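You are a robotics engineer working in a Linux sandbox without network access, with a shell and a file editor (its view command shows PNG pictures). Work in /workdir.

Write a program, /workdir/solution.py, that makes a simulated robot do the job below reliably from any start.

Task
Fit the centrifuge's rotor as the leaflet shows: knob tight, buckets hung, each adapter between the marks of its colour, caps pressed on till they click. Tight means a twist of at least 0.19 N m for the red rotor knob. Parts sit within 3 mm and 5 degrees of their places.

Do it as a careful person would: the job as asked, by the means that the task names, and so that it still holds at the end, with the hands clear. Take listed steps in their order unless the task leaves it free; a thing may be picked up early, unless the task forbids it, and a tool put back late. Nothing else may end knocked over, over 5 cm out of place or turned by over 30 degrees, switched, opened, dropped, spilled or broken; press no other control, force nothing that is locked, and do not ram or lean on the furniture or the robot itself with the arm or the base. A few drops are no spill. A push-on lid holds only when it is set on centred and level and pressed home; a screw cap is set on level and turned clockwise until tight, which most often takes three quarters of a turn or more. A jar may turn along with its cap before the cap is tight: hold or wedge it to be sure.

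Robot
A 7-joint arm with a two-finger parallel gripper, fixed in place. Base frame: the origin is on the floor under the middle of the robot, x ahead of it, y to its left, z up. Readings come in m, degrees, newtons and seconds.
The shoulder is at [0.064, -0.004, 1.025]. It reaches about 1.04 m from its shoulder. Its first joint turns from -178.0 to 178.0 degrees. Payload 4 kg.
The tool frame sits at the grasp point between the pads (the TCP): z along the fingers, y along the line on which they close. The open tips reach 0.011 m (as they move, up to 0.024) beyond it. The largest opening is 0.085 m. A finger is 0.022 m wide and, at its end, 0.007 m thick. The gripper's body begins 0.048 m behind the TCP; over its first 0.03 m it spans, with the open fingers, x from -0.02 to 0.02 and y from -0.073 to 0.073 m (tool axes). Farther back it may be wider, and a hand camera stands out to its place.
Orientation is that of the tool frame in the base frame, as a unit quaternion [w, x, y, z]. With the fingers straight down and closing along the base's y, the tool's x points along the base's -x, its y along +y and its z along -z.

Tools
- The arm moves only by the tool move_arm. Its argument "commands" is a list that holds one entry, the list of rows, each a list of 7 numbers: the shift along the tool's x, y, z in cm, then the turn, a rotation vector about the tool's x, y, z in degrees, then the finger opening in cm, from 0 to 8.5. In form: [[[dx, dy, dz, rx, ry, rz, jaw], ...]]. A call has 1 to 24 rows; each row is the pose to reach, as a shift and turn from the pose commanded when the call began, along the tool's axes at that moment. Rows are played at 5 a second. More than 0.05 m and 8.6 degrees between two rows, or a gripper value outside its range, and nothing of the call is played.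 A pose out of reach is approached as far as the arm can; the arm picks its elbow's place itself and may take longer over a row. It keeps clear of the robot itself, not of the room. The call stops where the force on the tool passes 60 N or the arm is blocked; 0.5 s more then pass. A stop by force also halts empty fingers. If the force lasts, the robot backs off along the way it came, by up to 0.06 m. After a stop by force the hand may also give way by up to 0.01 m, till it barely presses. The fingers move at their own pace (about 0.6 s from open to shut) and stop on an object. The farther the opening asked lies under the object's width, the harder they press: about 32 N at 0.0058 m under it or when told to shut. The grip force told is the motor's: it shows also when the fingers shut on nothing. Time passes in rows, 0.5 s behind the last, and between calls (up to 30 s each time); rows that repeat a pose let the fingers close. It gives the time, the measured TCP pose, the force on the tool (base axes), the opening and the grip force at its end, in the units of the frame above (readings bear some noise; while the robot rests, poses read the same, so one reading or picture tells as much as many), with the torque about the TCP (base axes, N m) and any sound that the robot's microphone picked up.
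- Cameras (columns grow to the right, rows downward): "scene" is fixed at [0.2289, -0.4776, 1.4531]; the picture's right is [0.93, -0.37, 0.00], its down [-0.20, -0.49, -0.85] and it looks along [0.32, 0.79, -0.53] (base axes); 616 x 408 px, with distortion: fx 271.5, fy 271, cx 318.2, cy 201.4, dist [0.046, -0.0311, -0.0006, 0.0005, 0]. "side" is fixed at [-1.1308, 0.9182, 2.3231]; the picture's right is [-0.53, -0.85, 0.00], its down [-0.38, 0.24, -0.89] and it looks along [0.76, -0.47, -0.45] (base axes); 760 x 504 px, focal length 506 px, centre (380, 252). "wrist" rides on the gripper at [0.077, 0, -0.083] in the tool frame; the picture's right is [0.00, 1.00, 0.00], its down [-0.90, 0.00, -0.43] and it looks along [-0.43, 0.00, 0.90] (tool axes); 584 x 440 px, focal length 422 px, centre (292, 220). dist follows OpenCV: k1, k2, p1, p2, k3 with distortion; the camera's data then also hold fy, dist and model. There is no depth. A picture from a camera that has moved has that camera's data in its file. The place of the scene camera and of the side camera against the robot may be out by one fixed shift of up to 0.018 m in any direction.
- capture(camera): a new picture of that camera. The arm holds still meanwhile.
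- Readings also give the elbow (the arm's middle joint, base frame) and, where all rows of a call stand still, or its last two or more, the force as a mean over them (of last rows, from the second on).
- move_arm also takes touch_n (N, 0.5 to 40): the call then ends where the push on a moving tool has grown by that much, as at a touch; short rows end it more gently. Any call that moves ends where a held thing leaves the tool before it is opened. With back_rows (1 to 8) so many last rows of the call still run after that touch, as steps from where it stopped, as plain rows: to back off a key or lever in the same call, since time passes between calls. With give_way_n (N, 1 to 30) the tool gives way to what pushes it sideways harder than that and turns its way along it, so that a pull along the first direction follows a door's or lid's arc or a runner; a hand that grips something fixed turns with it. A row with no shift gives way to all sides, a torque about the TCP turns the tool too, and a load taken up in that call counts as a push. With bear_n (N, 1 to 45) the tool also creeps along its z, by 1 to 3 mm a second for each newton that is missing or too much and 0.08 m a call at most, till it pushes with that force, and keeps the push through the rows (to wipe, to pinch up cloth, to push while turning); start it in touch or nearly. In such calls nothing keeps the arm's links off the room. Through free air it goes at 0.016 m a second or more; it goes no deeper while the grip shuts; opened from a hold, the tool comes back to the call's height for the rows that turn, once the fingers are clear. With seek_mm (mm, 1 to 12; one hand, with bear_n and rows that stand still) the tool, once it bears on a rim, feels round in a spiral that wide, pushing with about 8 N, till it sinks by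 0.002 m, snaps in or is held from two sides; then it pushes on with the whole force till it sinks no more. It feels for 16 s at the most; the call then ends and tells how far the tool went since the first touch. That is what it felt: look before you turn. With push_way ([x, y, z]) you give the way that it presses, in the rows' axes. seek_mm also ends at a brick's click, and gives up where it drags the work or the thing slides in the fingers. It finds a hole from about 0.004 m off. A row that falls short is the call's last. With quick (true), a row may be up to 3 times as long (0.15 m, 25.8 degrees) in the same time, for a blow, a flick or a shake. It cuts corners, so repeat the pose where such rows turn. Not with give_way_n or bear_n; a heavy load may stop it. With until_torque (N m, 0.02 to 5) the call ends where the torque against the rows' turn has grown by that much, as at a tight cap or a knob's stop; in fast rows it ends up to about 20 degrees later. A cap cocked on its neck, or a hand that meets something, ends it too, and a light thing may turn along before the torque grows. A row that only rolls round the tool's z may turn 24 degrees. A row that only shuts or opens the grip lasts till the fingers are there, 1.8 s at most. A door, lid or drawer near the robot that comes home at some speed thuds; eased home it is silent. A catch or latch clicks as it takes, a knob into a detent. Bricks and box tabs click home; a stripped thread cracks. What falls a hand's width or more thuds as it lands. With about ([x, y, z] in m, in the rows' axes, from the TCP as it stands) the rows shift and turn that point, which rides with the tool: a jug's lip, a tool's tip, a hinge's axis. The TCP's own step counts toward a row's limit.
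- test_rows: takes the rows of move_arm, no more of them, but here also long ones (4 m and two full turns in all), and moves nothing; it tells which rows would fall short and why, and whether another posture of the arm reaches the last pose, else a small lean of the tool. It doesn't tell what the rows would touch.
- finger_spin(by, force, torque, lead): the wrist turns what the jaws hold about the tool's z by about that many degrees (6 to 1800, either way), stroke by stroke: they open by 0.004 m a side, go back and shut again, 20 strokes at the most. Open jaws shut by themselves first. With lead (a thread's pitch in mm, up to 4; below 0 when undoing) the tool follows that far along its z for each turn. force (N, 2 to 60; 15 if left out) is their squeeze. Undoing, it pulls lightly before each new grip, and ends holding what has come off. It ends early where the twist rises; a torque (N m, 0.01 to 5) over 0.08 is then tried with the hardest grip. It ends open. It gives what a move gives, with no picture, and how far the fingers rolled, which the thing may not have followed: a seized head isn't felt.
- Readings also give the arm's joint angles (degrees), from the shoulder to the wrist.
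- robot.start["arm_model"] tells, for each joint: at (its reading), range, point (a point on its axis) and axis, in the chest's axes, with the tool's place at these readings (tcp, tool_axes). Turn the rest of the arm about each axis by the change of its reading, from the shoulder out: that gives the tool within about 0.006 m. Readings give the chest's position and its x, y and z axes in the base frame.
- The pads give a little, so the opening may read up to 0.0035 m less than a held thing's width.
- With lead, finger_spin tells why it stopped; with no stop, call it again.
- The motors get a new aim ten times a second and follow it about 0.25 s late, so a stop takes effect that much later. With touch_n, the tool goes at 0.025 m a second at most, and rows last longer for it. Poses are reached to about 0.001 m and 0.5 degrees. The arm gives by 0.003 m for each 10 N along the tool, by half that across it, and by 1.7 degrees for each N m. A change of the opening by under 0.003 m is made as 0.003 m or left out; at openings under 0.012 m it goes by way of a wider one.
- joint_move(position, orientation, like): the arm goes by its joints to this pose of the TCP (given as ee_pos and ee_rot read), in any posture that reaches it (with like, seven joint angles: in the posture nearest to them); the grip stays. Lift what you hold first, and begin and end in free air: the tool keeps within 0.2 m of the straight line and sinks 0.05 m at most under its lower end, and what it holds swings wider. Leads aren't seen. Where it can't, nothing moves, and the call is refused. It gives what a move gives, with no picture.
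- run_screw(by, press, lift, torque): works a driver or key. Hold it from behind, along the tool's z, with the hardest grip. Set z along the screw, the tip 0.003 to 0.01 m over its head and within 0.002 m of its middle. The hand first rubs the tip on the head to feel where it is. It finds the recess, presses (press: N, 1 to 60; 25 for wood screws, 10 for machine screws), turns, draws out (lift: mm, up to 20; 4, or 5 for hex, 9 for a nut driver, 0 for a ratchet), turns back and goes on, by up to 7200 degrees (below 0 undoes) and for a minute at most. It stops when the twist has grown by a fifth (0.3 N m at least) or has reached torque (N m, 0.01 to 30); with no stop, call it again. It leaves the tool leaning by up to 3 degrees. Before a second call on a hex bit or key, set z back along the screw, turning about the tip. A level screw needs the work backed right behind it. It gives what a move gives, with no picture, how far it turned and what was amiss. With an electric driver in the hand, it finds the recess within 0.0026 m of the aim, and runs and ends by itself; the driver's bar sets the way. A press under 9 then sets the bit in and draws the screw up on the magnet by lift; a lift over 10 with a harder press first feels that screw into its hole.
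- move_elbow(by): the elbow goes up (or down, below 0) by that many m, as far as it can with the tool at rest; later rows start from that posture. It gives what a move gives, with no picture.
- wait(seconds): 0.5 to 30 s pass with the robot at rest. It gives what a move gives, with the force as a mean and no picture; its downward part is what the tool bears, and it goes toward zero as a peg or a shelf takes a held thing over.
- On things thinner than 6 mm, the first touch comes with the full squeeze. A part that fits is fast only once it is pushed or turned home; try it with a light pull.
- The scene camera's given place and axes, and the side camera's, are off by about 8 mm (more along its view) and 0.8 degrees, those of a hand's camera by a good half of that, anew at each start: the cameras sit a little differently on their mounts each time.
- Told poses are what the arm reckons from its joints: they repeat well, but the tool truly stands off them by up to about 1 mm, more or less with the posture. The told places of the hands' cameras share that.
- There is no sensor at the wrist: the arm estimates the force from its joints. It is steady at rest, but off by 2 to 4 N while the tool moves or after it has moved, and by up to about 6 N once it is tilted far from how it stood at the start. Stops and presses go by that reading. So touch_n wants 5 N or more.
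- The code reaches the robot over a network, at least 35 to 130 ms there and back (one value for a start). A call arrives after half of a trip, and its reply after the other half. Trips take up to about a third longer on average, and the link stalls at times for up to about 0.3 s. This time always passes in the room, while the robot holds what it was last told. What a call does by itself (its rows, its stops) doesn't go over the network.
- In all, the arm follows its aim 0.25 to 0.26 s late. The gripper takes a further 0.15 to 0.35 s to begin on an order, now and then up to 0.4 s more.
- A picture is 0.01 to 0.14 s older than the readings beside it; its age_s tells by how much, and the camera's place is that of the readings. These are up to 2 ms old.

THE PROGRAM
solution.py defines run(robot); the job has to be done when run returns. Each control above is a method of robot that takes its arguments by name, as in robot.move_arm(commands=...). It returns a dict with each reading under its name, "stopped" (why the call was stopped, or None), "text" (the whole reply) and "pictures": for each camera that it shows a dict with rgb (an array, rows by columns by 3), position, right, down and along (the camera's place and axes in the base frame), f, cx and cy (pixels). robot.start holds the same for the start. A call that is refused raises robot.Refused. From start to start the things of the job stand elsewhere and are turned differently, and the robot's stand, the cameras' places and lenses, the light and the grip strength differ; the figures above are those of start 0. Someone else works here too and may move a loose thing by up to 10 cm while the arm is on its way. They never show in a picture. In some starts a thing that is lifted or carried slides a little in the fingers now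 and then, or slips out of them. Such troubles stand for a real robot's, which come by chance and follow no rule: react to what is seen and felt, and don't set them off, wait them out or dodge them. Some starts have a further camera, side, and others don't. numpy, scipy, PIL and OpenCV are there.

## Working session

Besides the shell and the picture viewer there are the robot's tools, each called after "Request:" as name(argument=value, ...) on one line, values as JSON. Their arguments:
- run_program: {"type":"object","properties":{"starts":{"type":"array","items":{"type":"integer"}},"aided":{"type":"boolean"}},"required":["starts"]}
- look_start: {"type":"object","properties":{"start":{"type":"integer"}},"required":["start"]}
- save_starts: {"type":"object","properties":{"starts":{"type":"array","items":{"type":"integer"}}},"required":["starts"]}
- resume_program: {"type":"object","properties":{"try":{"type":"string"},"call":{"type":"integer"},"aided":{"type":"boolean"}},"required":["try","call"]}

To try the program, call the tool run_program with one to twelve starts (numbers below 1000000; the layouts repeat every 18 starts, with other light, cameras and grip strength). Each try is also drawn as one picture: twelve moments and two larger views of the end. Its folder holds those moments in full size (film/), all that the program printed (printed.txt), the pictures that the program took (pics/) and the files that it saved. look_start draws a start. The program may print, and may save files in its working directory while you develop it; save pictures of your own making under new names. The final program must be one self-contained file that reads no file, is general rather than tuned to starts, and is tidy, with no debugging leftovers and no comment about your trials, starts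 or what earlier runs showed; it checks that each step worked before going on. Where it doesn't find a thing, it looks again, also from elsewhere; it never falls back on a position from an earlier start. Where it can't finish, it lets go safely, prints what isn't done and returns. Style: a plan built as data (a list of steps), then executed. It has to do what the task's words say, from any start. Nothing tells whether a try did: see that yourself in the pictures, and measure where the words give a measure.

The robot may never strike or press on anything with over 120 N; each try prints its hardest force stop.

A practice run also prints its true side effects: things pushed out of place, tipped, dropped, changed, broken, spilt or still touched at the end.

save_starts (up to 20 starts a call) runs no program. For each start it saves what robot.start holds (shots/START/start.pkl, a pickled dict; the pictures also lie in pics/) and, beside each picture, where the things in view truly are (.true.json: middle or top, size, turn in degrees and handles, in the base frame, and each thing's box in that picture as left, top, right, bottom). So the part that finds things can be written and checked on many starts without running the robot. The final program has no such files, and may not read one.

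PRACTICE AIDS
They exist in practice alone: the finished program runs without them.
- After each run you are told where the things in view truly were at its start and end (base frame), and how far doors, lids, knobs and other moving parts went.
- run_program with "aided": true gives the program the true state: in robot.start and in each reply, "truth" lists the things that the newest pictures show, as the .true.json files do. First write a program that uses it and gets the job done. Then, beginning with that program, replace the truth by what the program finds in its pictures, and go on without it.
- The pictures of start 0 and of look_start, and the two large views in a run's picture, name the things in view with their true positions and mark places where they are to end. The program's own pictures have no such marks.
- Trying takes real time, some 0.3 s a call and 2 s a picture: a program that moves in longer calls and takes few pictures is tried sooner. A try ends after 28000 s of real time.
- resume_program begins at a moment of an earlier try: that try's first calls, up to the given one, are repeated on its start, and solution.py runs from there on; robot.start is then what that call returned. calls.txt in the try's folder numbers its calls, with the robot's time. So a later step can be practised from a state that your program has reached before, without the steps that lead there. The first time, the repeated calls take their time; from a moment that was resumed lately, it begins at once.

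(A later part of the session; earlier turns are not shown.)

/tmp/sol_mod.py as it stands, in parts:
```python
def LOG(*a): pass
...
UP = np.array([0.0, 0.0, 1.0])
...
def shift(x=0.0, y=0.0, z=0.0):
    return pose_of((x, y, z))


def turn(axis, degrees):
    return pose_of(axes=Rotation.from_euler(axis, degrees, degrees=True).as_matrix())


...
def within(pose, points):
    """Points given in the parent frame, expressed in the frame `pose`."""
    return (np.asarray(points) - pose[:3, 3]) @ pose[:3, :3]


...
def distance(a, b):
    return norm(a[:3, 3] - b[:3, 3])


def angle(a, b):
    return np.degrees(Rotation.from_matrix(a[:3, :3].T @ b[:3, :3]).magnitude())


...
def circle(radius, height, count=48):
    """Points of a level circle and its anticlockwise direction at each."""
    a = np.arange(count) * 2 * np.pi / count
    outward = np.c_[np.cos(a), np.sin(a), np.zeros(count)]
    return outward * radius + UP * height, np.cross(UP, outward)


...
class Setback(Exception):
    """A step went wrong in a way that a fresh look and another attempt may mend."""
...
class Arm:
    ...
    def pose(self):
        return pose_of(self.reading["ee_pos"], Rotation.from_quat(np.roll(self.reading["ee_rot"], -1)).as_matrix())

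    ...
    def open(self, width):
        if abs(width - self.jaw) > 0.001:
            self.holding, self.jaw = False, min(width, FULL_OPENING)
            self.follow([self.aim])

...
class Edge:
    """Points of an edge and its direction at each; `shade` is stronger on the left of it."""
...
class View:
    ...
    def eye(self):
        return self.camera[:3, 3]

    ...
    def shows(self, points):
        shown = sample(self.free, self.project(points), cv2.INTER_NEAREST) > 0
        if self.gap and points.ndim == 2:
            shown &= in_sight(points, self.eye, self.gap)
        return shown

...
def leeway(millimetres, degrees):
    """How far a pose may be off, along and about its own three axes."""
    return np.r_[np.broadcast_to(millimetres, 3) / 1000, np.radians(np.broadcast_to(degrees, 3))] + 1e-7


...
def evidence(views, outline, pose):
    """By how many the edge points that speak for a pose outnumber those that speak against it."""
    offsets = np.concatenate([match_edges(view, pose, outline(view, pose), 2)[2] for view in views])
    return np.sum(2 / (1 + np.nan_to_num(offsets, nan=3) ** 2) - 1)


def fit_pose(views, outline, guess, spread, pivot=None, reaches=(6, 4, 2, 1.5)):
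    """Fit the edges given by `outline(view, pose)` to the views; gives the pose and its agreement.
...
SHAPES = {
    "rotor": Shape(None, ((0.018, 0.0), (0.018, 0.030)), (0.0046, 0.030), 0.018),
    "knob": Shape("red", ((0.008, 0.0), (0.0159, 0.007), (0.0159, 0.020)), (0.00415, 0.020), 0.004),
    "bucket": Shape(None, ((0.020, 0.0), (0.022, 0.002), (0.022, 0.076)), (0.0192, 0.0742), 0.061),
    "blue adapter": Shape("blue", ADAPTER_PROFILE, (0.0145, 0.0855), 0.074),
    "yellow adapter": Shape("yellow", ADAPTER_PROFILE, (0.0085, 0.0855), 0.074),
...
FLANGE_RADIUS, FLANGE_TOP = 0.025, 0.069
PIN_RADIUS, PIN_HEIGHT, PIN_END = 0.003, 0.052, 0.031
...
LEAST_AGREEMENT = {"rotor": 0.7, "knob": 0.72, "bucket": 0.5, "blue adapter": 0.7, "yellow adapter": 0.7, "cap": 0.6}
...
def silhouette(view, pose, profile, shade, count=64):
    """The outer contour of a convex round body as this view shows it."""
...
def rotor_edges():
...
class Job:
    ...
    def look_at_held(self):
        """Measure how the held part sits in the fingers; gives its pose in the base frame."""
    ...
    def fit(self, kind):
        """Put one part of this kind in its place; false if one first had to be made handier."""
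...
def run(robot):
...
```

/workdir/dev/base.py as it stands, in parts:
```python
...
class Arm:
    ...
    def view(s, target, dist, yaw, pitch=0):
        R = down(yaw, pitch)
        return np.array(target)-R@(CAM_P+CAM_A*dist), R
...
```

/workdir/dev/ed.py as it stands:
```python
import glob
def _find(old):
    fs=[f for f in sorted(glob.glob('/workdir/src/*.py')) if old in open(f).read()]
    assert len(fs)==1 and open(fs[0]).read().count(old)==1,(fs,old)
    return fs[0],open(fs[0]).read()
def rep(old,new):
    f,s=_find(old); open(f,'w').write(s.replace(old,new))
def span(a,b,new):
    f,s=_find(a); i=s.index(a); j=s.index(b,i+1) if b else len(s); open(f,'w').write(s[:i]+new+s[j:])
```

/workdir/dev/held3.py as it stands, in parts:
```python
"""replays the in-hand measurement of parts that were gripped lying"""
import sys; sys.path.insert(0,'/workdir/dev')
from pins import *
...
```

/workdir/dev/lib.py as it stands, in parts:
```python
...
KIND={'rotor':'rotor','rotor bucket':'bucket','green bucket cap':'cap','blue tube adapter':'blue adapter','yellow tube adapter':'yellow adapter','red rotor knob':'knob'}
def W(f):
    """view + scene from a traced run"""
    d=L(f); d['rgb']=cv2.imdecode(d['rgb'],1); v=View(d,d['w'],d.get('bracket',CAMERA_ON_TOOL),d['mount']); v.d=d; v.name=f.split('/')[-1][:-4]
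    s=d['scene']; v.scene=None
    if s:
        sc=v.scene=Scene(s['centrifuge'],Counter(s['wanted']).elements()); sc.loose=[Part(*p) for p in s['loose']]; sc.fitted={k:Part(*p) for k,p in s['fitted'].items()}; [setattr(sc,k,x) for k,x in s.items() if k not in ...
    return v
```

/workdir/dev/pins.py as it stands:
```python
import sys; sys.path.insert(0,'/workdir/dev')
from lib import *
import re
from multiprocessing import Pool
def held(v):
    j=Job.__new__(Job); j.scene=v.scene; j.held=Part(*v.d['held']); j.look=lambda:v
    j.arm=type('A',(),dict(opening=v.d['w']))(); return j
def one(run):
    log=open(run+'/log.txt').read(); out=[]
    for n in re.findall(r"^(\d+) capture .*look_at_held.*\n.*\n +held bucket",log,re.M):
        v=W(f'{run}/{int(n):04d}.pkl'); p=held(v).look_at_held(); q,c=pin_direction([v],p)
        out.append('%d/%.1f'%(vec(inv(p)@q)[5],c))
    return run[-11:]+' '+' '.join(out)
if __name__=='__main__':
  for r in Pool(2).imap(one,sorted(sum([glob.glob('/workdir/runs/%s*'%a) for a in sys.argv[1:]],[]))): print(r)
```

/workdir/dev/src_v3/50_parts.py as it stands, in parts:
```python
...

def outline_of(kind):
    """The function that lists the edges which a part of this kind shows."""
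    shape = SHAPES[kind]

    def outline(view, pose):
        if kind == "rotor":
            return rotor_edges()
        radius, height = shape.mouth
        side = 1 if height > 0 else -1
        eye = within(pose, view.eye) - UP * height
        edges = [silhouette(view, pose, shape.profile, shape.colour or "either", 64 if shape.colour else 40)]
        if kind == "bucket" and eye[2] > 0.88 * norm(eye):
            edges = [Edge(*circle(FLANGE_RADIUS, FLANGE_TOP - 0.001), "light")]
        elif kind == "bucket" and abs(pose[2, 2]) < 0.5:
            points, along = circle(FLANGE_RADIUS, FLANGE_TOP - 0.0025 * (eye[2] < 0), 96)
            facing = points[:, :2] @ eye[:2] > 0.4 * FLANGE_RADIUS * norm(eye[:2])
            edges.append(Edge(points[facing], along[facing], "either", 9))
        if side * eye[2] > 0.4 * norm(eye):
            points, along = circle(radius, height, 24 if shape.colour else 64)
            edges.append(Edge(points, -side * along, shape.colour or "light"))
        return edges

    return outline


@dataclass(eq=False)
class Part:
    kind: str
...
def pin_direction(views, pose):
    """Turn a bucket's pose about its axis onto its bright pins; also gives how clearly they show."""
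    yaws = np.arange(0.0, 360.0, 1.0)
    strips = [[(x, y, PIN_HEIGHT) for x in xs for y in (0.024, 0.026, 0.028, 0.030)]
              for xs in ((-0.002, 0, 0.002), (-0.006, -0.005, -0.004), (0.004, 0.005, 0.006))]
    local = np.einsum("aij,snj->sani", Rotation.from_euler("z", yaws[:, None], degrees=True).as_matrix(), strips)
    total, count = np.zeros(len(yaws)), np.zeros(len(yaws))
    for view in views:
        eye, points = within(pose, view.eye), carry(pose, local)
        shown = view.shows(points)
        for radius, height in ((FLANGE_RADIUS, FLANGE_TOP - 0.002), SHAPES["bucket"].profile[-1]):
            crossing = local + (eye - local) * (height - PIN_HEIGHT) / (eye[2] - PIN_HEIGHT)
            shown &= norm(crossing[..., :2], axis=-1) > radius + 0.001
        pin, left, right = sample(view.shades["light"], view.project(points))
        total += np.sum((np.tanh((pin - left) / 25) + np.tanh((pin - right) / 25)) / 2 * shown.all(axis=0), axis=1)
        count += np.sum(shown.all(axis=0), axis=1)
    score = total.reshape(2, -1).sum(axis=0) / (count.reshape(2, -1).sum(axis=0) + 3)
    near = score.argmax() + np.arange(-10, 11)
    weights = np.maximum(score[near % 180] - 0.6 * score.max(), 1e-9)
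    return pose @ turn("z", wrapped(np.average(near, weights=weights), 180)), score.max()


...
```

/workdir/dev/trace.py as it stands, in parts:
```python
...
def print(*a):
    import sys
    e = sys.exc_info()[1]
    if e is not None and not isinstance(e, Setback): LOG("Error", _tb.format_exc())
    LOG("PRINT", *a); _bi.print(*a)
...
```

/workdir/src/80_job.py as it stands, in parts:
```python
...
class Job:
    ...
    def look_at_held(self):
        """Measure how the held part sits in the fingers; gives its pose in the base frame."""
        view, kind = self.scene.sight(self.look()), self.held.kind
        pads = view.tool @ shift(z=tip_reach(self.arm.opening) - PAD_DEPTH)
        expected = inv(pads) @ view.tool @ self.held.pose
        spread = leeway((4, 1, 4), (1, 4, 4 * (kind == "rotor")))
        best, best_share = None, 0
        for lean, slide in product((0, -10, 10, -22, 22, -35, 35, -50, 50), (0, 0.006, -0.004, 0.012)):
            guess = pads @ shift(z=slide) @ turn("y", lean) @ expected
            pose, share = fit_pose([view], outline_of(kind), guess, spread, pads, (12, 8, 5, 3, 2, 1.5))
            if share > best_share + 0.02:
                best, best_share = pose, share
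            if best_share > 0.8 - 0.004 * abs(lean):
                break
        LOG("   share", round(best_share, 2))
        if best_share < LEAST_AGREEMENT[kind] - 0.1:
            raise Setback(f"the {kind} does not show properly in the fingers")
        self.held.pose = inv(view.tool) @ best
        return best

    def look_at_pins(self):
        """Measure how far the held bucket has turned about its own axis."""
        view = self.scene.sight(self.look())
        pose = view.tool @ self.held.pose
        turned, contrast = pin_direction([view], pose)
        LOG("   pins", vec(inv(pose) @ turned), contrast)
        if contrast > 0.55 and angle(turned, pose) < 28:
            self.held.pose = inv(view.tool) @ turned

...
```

```bash
cd /workdir; cat > /tmp/e.py <<'E'
import sys; sys.path.insert(0,'/workdir/dev')
from ed import *
span('''        edges = [silhouette(view, pose, shape.profile, shape.colour or "either"''','''            points, along = circle(radius, height, 24''','''        close = kind == "bucket" and norm(eye) < 0.14
        edges = [silhouette(view, pose, shape.profile, shape.colour or "either", 64 if shape.colour else 40)]
        if kind == "bucket" and not close and eye[2] > 0.88 * norm(eye):
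            edges = [Edge(*circle(FLANGE_RADIUS, FLANGE_TOP - 0.001), "light")]
        elif kind == "bucket" and (eye[2] < 0.4 * norm(eye) if close else abs(pose[2, 2]) < 0.5):
            points, along = circle(FLANGE_RADIUS, FLANGE_TOP - 0.0025 * (eye[2] < 0), 96)
            facing = points[:, :2] @ eye[:2] > 0.4 * FLANGE_RADIUS * norm(eye[:2])
            edges.append(Edge(points[facing], along[facing], "either", 9))
        if side * eye[2] > (0.1 if close else 0.4) * norm(eye):
''')
E
python /tmp/e.py; OMP_NUM_THREADS=1 python dev/held3.py bucket 020 022 023 024
```

```text
 020_start23 118 lean -110: 8/0.77(1) 7/0.69(2) 9/0.68(1) 11/0.70(1) 
 020_start23 138 lean 60: 2/0.78(2) 2/0.78(2) 2/0.80(2) 2/0.80(3)
 022_start37 244 lean 130: 9/0.45(13) 12/0.41(19) 23/0.60(16) 24/0.64(16) 
 022_start37 305 lean 60: 3/0.74(5) 4/0.70(3) 8/0.76(6) 5/0.75(4) 
 022_start37 406 lean 60: 8/0.75(6) 7/0.76(6) 
 022_start37 435 lean 60: 9/0.72(7) 8/0.72(6) 9/0.76(6) 8/0.74(5)
 023_start45 258 lean 60: 7/0.74(4) 0/0.76(2) 7/0.70(4) 7/0.71(4)
 023_start51 219 lean -100: 0/0.70(1) 0/0.62(1) 0/0.64(1) 1/0.67(1) 
 023_start51 241 lean 60: 4/0.61(6) 6/0.72(4) 6/0.72(5) 6/0.74(5) 6/0.75(5) 6/0.77(6)
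 024_start53 222 lean 115: 29/0.57(-1) 32/0.60(-1) 25/0.72(-1) 25/0.70(-1) 
 024_start53 257 lean 60: 2/0.69(-1) 6/0.75(-1) 5/0.61(-1) 2/0.74(-1) 3/0.73(-1) 2/0.74(-1) 
 024_start53 310 lean 60: 7/0.71(-1) 8/0.77(-1) 8/0.76(-1) 8/0.74(-1)
```

View /workdir/v/a.png

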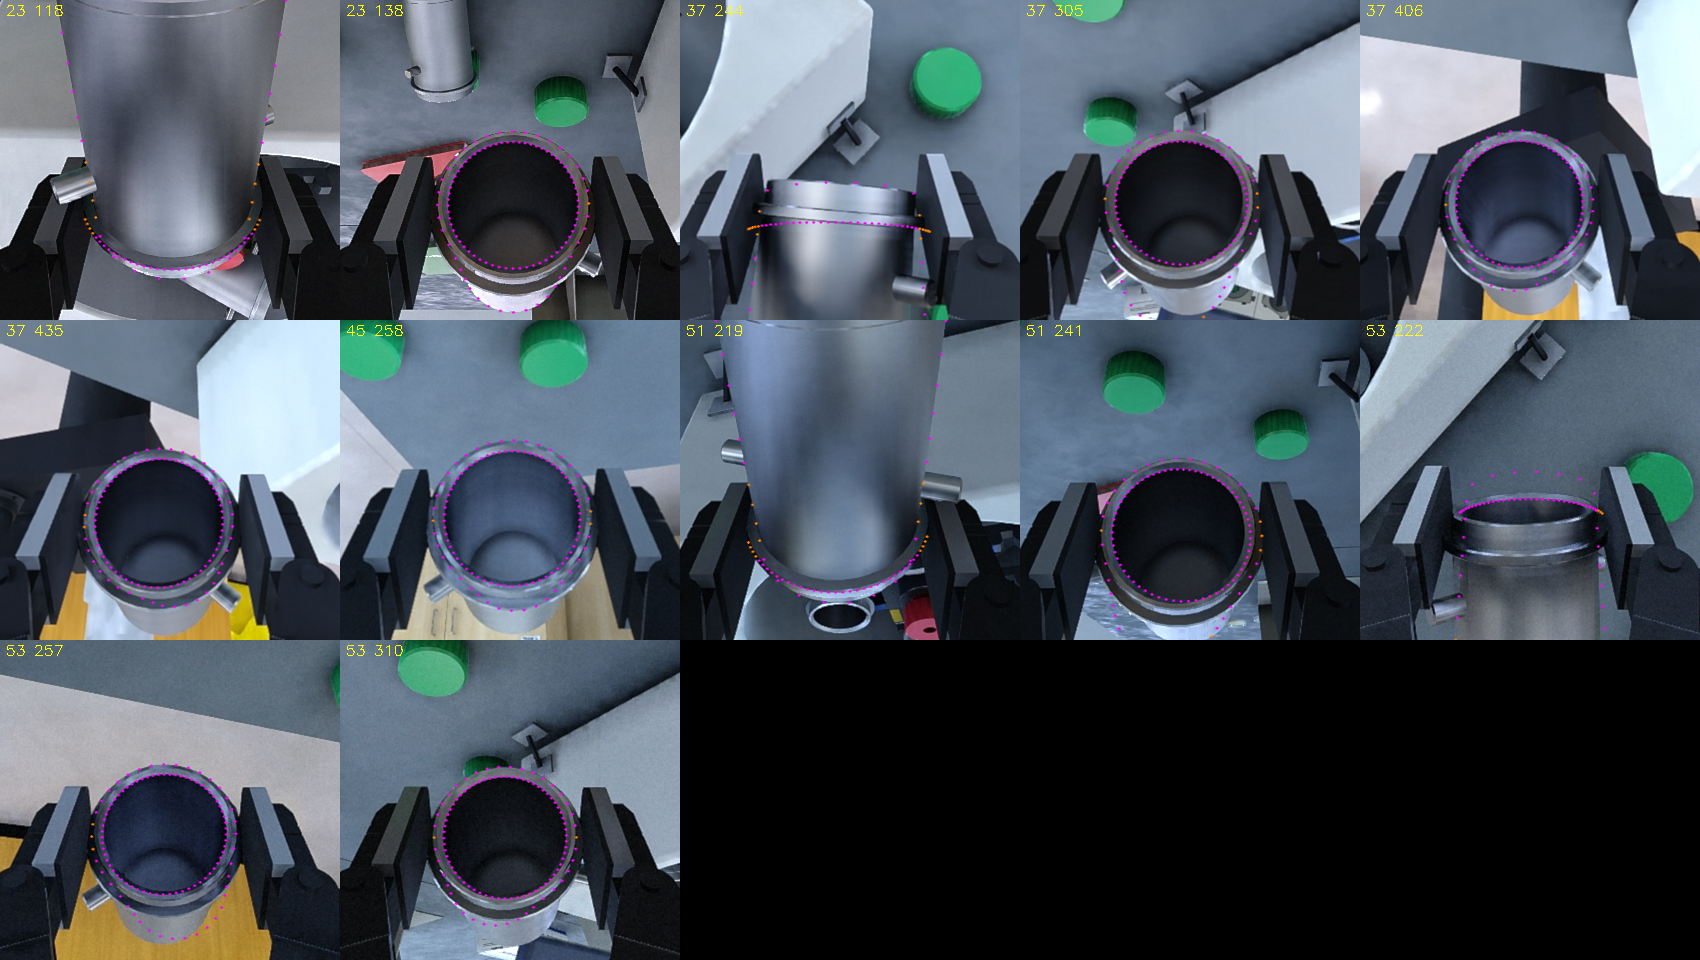

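```bash
cd /workdir; cat > dev/held4.py <<'E'
"""regression of the in-hand measurement against the truth"""
import sys; sys.path.insert(0,'/workdir/dev')
from pins import *
def one(run):
    log=open(run+'/log.txt').read(); out=[]; prev=None
    for n,who in re.findall(r"^(\d+) capture \['(\w+)'.*look_at_held",log,re.M):
        v=W(f'{run}/{int(n):04d}.pkl'); j=held(v)
        if who=='take': prev=j.held.pose
        j.held.pose=prev
        try: p=j.look_at_held()
        except Setback: out.append((run[-11:],n,j.held.kind,99,0)); continue
        a=angle(prev,j.held.pose); prev=j.held.pose
        tr=[np.array(t['centre']) for t in v.d['truth'] or [] if KIND.get(t['name'])==j.held.kind]
        out.append((run[-11:],n,j.held.kind,min([1000*norm(t-Part(j.held.kind,p).middle) for t in tr],default=0),a))
    return out
if __name__=='__main__':
    r=sum(Pool(2).map(one,sorted(sum([glob.glob('/workdir/runs/%s*'%a) for a in sys.argv[1:]],[])),1),[])
    for k in SHAPES: print(k,np.percentile([x[3] for x in r if x[2]==k],[50,90,99]).round(1),end='; ')
    print('\nbad',' '.join('%s/%s %s %.0f'%(x[0][-2:],x[1],x[2][:3],x[3]) for x in r if x[3]>4.5))
    print('slides',' '.join('%s/%s %s %.0fdeg %.0f'%(x[0][-2:],x[1],x[2][:3],x[4],x[3]) for x in r if x[4]>5 and x[3]<4.5))
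E
OMP_NUM_THREADS=1 python dev/held4.py 019 020 022 023
cat > /tmp/e.py <<'E'
import sys; sys.path.insert(0,'/workdir/dev')
from ed import *
span('''def outline_of(kind):''','''@dataclass(eq=False)
class Part:''','''def behind(points, eye, radius, height):
    """Which points are hidden from the eye by a disc on the z axis."""
    share = (height - points[..., 2:]) / (eye[2] - points[..., 2:] + 1e-12)
    return (share[..., 0] > 0) & (norm((points + (eye - points) * share)[..., :2], axis=-1) < radius)


def bucket_outline(view, pose):
    """The mouth, the contour and the flange of a bucket, as far as they stand out from where the view is taken."""
    shape, eye = SHAPES["bucket"], within(pose, view.eye)
    ray = eye - UP * shape.mouth[1]
    close, steepness = norm(ray) < 0.14, ray[2] / norm(ray)
    edges = [Edge(*circle(*shape.mouth, 64), "dark")] if steepness > (0.1 if close else 0.4) else []
    if steepness > 0.88 and not close:
        return edges + [Edge(*circle(FLANGE_RADIUS, FLANGE_TOP - 0.001), "light")]
    contour = silhouette(view, pose, shape.profile, "either", 40)
    if steepness > 0.88:
        plain = ~behind(contour.points, eye, FLANGE_RADIUS + 0.002, FLANGE_TOP)
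        contour.points, contour.along = contour.points[plain], contour.along[plain]
    elif steepness < 0.4 if close else abs(pose[2, 2]) < 0.5:
        points, along = circle(FLANGE_RADIUS, FLANGE_TOP - 0.0025 * (steepness < 0), 96)
        facing = points[:, :2] @ eye[:2] > 0.4 * FLANGE_RADIUS * norm(eye[:2])
        edges.append(Edge(points[facing], along[facing], "either", 9))
    return edges + [contour]


def outline_of(kind):
    """The function that lists the edges which a part of this kind shows."""
    shape = SHAPES[kind]

    def coloured_outline(view, pose):
        edges = [silhouette(view, pose, shape.profile, shape.colour)]
        side = 1 if shape.mouth[1] > 0 else -1
        ray = within(pose, view.eye) - UP * shape.mouth[1]
        if side * ray[2] > 0.4 * norm(ray):
            points, along = circle(*shape.mouth, 24)
            edges.append(Edge(points, -side * along, shape.colour))
        return edges

    return {"rotor": lambda *_: rotor_edges(), "bucket": bucket_outline}.get(kind, coloured_outline)


''')
rep('''            crossing = local + (eye - local) * (height - PIN_HEIGHT) / (eye[2] - PIN_HEIGHT)
            shown &= norm(crossing[..., :2], axis=-1) > radius + 0.001
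''','''            shown &= ~behind(local, eye, radius + 0.001, height)
''')
span('''        best, best_share = None, 0
        for lean, slide''','''    def look_at_pins''','''        fits = []
        for lean, slide in product((0, -10, 10, -22, 22, -35, 35, -50, 50), (0, 0.006, -0.004, 0.012)):
            guess = pads @ shift(z=slide) @ turn("y", lean) @ expected
            for reaches in ((4, 3, 2, 1.5), (12, 8, 5, 3, 2, 1.5)):
                pose, share = fit_pose([view], outline, guess, spread, pads, reaches)
                moved = pose @ inv(expected)
                surprise = 0.6 * angle(moved, pads) + 1500 * distance(moved, pads)
                fits.append((evidence([view], outline, pose) - surprise, share, pose))
            _, share, pose = max(fits, key=lambda fit: fit[0])
            if share > 0.8 - 0.004 * abs(lean):
                break
        LOG("   share", round(share, 2))
        if share < LEAST_AGREEMENT[kind] - 0.1:
            raise Setback(f"the {kind} does not show properly in the fingers")
        self.held.pose = inv(view.tool) @ pose
        return pose

''')
rep('''        spread = leeway((4, 1, 4), (1, 4, 4 * (kind == "rotor")))''','''        outline, spread = outline_of(kind), leeway((4, 1, 4), (1, 4, 4 * (kind == "rotor")))''')
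E
python /tmp/e.py; OMP_NUM_THREADS=1 python dev/held4.py 019 020 022 023; OMP_NUM_THREADS=1 python dev/held3.py bucket 020 022 023 024
```

```text
rotor [0.8 1.3 1.8]; knob [1.5 2.2 2.9]; bucket [1.2 2.5 6.7]; blue adapter [0.9 1.7 2.2]; yellow adapter [1.  1.8 2.6]; cap [0.8 1.4 1.9]; 
bad 37/244 buc 13 37/249 buc 19 37/251 buc 16 37/255 buc 16 37/305 buc 5 37/310 buc 6 37/406 buc 6 37/408 buc 6 37/435 buc 7 37/439 buc 6 37/441 buc 6 37/444 buc 5 43/142 buc 5 51/241 buc 6 51/246 buc 5 51/249 buc 5 51/252 buc 5 51/254 buc 6
slides 19/192 buc 8deg 1 23/118 buc 8deg 1 37/308 buc 7deg 3 45/258 buc 7deg 4 45/261 buc 7deg 2 45/263 buc 7deg 4 51/244 buc 9deg 4
rotor [0.8 1.3 1.8]; knob [1.5 2.2 3.2]; bucket [1.3 2.5 4.9]; blue adapter [0.9 1.6 2.4]; yellow adapter [0.9 1.8 2.7]; cap [0.8 1.4 2. ]; 
bad 37/244 buc 99 37/249 buc 99 37/251 buc 6 37/255 buc 12 37/313 buc 5 37/406 buc 5 37/408 buc 5
slides 19/192 buc 8deg 2 23/118 buc 8deg 1 37/310 buc 5deg 4 45/258 buc 6deg 3 45/261 buc 6deg 2

 020_start23 118 lean -110: 8/0.78(1) 7/0.70(2) 9/0.68(1) 11/0.72(1) 
 020_start23 138 lean 60: 2/0.82(2) 2/0.81(2) 2/0.84(2) 2/0.83(3)
 022_start37 244 lean 130: LOST 0/0.21(3) LOST 0/0.17(4) 15/0.53(6) 24/0.60(12) 
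 022_start37 305 lean 60: 1/0.73(4) 2/0.72(4) 4/0.76(4) 5/0.78(5) 
 022_start37 406 lean 60: 6/0.79(5) 6/0.79(5) 
 022_start37 435 lean 60: 2/0.70(3) 5/0.78(4) 5/0.74(4) 6/0.77(3)
 023_start45 258 lean 60: 6/0.75(3) 0/0.82(2) 1/0.82(1) 1/0.80(1)
 023_start51 219 lean -100: 0/0.70(1) 0/0.57(1) 0/0.61(1) 0/0.64(1) 
 023_start51 241 lean 60: 1/0.67(4) 2/0.74(3) 3/0.75(4) 4/0.76(4) 3/0.76(4) 3/0.78(4)
 024_start53 222 lean 115: 3/0.57(-1) 4/0.59(-1) 5/0.67(-1) 6/0.57(-1) 
 024_start53 257 lean 60: 1/0.71(-1) 4/0.77(-1) 7/0.81(-1) 3/0.74(-1) 3/0.74(-1) 3/0.76(-1) 
 024_start53 310 lean 60: 2/0.68(-1) 2/0.74(-1) 2/0.75(-1) 5/0.74(-1)
```

```bash
cd /workdir && wc -l src/*.py && cat src/00_head.py src/10_geometry.py src/20_hand.py src/25_arm.py
```

```text
   15 src/00_head.py
  102 src/10_geometry.py
   37 src/20_hand.py
  167 src/25_arm.py
  228 src/30_vision.py
  109 src/40_centrifuge.py
  286 src/50_parts.py
   67 src/60_scene.py
  235 src/70_planner.py
  506 src/80_job.py
   55 src/90_plan.py
 1807 total
"""Fit a swing-out rotor into a centrifuge: rotor, knob, buckets, adapters, caps."""

from collections import Counter
from contextlib import suppress
from copy import copy
from dataclasses import dataclass, replace
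from functools import lru_cache
from itertools import combinations_with_replacement, islice, product

import cv2
import numpy as np
from numpy.linalg import inv, norm
from scipy.spatial.transform import Rotation


# ---------------------------------------------------------------- geometry
# A pose is a 4 x 4 matrix. Lengths are in metres, angles in degrees.

UP = np.array([0.0, 0.0, 1.0])


def pose_of(position=(0, 0, 0), axes=np.eye(3)):
    pose = np.eye(4)
    pose[:3, :3], pose[:3, 3] = axes, position
    return pose


def shift(x=0.0, y=0.0, z=0.0):
    return pose_of((x, y, z))


def turn(axis, degrees):
    return pose_of(axes=Rotation.from_euler(axis, degrees, degrees=True).as_matrix())


def raised(pose, height):
    return shift(z=height) @ pose


def carry(pose, points):
    """Points given in the frame `pose`, expressed in its parent frame."""
    return np.asarray(points) @ pose[:3, :3].T + pose[:3, 3]


def within(pose, points):
    """Points given in the parent frame, expressed in the frame `pose`."""
    return (np.asarray(points) - pose[:3, 3]) @ pose[:3, :3]


def nudged(pose, step):
    """The pose after a shift and a turn (radians) along its own axes."""
    return pose @ pose_of(step[:3], Rotation.from_rotvec(step[3:]).as_matrix())


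def between(a, b, share):
    spin = Rotation.from_matrix(a[:3, :3].T @ b[:3, :3]).as_rotvec()
    return nudged(a, share * np.r_[within(a, b[:3, 3]), spin])


def distance(a, b):
    return norm(a[:3, 3] - b[:3, 3])


def angle(a, b):
    return np.degrees(Rotation.from_matrix(a[:3, :3].T @ b[:3, :3]).magnitude())


def heading(vector):
    return np.degrees(np.arctan2(vector[1], vector[0]))


def tilt(pose):
    return np.degrees(np.arccos(np.clip(pose[2, 2], -1, 1)))


def wrapped(degrees, period=360):
    return (degrees + period / 2) % period - period / 2


def circle(radius, height, count=48):
    """Points of a level circle and its anticlockwise direction at each."""
    a = np.arange(count) * 2 * np.pi / count
    outward = np.c_[np.cos(a), np.sin(a), np.zeros(count)]
    return outward * radius + UP * height, np.cross(UP, outward)


def rectangle(middle, half_x, half_y, count=6, share=0.7):
    """Points on the sides of a level rectangle and its anticlockwise direction at each."""
    outward = np.repeat(circle(1, 0, 4)[0], count, axis=0)
    along = np.cross(UP, outward)
    spread = np.tile(np.linspace(-share, share, count), 4)[:, None]
    return middle + (outward + spread * along) * [half_x, half_y, 0], along


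def box_gap(points, low, high):
    """Signed distance of points from a box."""
    d = np.maximum(np.subtract(low, points), points - np.asarray(high))
    return norm(np.maximum(d, 0), axis=-1) + np.minimum(d.max(axis=-1), 0)


def cylinder_gap(points, radius, low, high):
    """Signed distance of points from a cylinder about the z axis."""
    flat = np.stack([np.hypot(points[..., 0], points[..., 1]), points[..., 2]], axis=-1)
    return box_gap(flat, (-radius, low), (radius, high))


def box_corners(low, high):
    return np.array(list(product(*zip(low, high))))


def box_skin(low, high, spacing):
    """Points spread over the faces of a box."""
    ticks = [np.linspace(a, b, int(np.ceil((b - a) / spacing)) + 1) for a, b in zip(low, high)]
    grid = np.stack(np.meshgrid(*ticks), axis=-1).reshape(-1, 3)
    return grid[box_gap(grid, low, high) > -1e-6]


# ---------------------------------------------------------------- the hand

FULL_OPENING = 0.085
CAMERA_ON_TOOL = shift(0.0769, 0.0002, -0.0826) @ turn("y", -25.5) @ turn("z", 90)


def tip_reach(opening):
    """How far the finger tips stand beyond the TCP at this opening."""
    link = 0.05715
    return 0.024 - link + np.sqrt(link ** 2 - (opening / 2 - 0.0055) ** 2)


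def finger_boxes(opening):
    """Pads, finger backs and knuckles as boxes in the tool frame."""
    tip, half = tip_reach(opening), opening / 2
    boxes = []
    for width, inner, outer, back, front in ((0.011, 0.0, 0.007, 0.0375, 0.0),
                                             (0.010, 0.007, 0.0135, 0.040, 0.006),
                                             (0.020, 0.0, 0.030, 0.075, 0.040)):
        for side in (1, -1):
            near, far = sorted((side * (half + inner), side * (half + outer)))
            boxes.append(((-width, near, tip - back), (width, far, tip - front)))
    return boxes


@lru_cache
def hand_skin(opening):
    """Points spread over the fingers, the gripper's body and the cameras on it, in the tool frame."""
    body = (((-0.020, -0.068, -0.103), (0.020, 0.068, -0.050)),
            ((-0.056, -0.017, -0.120), (-0.033, 0.017, -0.084)),
            ((0.035, -0.021, -0.115), (0.100, 0.021, -0.078)),
            ((0.000, -0.045, -0.170), (0.082, 0.045, -0.135)))
    return np.vstack([box_skin(*box, 0.008) for box in finger_boxes(opening)[:4]]
                     + [box_skin(*box, 0.015) for box in (*finger_boxes(opening)[4:], *body)]
                     + [circle(0.040, z, 20)[0] for z in np.arange(-0.145, -0.1, 0.014)])


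# ---------------------------------------------------------------- the arm

WRIST = -0.31 * UP          # in the tool frame
EASY_STRETCH, FULL_STRETCH = 0.715, 0.735
MAST_BEARING = 92           # beyond this angle of the first joint the elbow nears the robot's mast


class Setback(Exception):
    """A step went wrong in a way that a fresh look and another attempt may mend."""


class NoWay(Setback):
    """The arm cannot get to a pose."""


class Kinematics:
    """The arm's geometry, from the model that the robot gives."""

    def __init__(self, start):
        model = start["arm_model"]
        chest = pose_of(start["chest position"], np.transpose(start["chest axes"]))
        self.zero, self.limits = np.array(model["at"]), np.array(model["range"])
        self.points, self.axes = carry(chest, model["point"]), np.array(model["axis"]) @ chest[:3, :3].T
        self.tool = chest @ pose_of(model["tcp"], np.transpose(model["tool_axes"]))
        self.shoulder = self.points[0] * [1, 1, 0]

    def forward(self, joints):
        """The tool's pose, and a point and the direction of each joint's axis."""
        motion, points, axes = np.eye(4), [], []
        spins = Rotation.from_rotvec(self.axes * np.radians(joints - self.zero)[:, None]).as_matrix()
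        for point, axis, spin in zip(self.points, self.axes, spins):
            points.append(carry(motion, point))
            axes.append(motion[:3, :3] @ axis)
            motion = motion @ pose_of(point - spin @ point, spin)
        return motion @ self.tool, np.array(points), np.array(axes)

    def bearing(self, point):
        return heading(point - self.shoulder)

    def stretch(self, tool):
        return norm(carry(tool, WRIST) - self.points[1])

    def eased(self, tool):
        """The pose, leaning towards the robot as much as it takes to be within easy reach."""
        pivot = pose_of(tool[:3, 3]) @ turn("z", self.bearing(tool[:3, 3]))
        leaning = (pivot @ turn("y", -lean) @ inv(pivot) @ tool for lean in range(0, 30, 2))
        return next((pose for pose in leaning if self.stretch(pose) < EASY_STRETCH), tool)

    def posture(self, tool):
        """Elbow-up joint angles that reach this pose with room to spare, or None."""
        bearing = self.bearing(carry(tool, WRIST))
        joints = np.array([bearing, 35, 0, 80, 0, 65, heading(tool[:3, 1]) - bearing + 90])
        used = [0, 1, 3, 4, 5, 6]
        for _ in range(25):
            now, points, axes = self.forward(joints)
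            error = np.r_[(tool - now)[:3, 3], 0.3 * Rotation.from_matrix(tool[:3, :3] @ now[:3, :3].T).as_rotvec()]
            if norm(error) < 2e-4:
                joints = wrapped(joints)
                inside = np.all((joints > self.limits[:, 0] + 5) & (joints < self.limits[:, 1] - 5))
                return joints if inside and joints[0] < MAST_BEARING and joints[3] > 14 and joints[5] > 12 else None
            jacobian = np.r_[np.cross(axes, now[:3, 3] - points).T, 0.3 * axes.T][:, used]
            step = np.linalg.solve(jacobian.T @ jacobian + 1e-5 * np.eye(6), jacobian.T @ error)
            joints[used] += np.degrees(step) * min(1, 0.4 / abs(step).max())
        return None

    def links(self, joints):
        """Points along the middle of the forearm and the wrist."""
        tool, points, _ = self.forward(joints)
        return np.vstack([np.linspace(points[3], points[5], 12), np.linspace(points[5], carry(tool, -0.17 * UP), 8)])


class Arm:
    """Moves the tool to poses in the base frame and keeps the latest readings."""

    def __init__(self, robot):
        self.robot, self.reading = robot, robot.start
        self.aim, self.jaw, self.holding = self.pose, min(self.opening, FULL_OPENING), False
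        self.heard = ""

    @property
    def pose(self):
        return pose_of(self.reading["ee_pos"], Rotation.from_quat(np.roll(self.reading["ee_rot"], -1)).as_matrix())

    @property
    def opening(self):
        return self.reading["grip_width"]

    @property
    def joints(self):
        return np.array(self.reading["joint angles"])

    @property
    def force(self):
        return np.array(self.reading["force"])

    @property
    def twist(self):
        return self.reading["moment"][2]

    def note(self, reading, aim):
        """Take in a reply; true if the call ran to its end and the tool is on its aim."""
        self.reading = reading
        self.heard += str(reading.get("heard") or "")
        give = 0.004 + 0.001 * norm(self.force)
        arrived = not reading["stopped"] and distance(self.pose, aim) < give and angle(self.pose, aim) < 500 * give
        self.aim = aim if arrived else self.pose
        if self.holding and (self.opening < 0.01 or "left the tool" in str(reading["stopped"])):
            self.holding = False
            raise Setback("the part slipped out of the fingers")
        return arrived

    def follow(self, poses, **options):
        """Play the poses as rows; false if the arm stopped short."""
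        for first in range(0, len(poses), 24):
            batch = poses[first:first + 24]
            steps = [inv(self.aim) @ pose for pose in batch]
            rows = [np.r_[100 * step[:3, 3], Rotation.from_matrix(step[:3, :3]).as_rotvec(degrees=True),
                          100 * self.jaw].tolist() for step in steps]
            if not self.note(self.robot.move_arm(commands=[rows], **options), batch[-1]):
                return False
        return True

    def line(self, goal, speed=0.12, **options):
        """Go straight to a pose; false if the arm stopped short."""
        rows = int(max(distance(self.aim, goal) * 5 / speed, angle(self.aim, goal) / 6)) + 1
        return self.follow([between(self.aim, goal, (row + 1) / rows) for row in range(rows)], **options)

    def feel(self, goal, slack=0.002, force=7):
        """Go gently towards a pose; false if something stops the tool more than `slack` short of it."""
        for _ in range(3):
            start = self.aim
            if self.line(goal, 0.025, touch_n=force) or distance(self.aim, goal) < slack:
                return True
            if distance(self.aim, start) < 0.002:
                break
        return False

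    def swing(self, goal, joints):
        """Go by the joints to a pose, in the given posture; false if the robot refuses."""
        orientation = np.roll(Rotation.from_matrix(goal[:3, :3]).as_quat(), 1)
        try:
            reading = self.robot.joint_move(position=goal[:3, 3].tolist(), orientation=orientation.tolist(),
                                            like=joints.tolist())
        except self.robot.Refused:
            return False
        if not self.note(reading, goal):
            raise Setback("the arm was stopped on its way")
        return True

    def spin(self, degrees, torque, pitch):
        """Screw down what stands between the fingers; true once it resists with this torque."""
        self.reading = self.robot.finger_spin(by=degrees, force=20, torque=torque, lead=pitch)
        self.aim, self.jaw = self.pose, self.opening
        return "torque" in str(self.reading["stopped"])

    def open(self, width):
        if abs(width - self.jaw) > 0.001:
            self.holding, self.jaw = False, min(width, FULL_OPENING)
            self.follow([self.aim])

    def shut(self):
        self.open(0.0)

    def wait(self, seconds):
        self.note(self.robot.wait(seconds=seconds), self.aim)
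```

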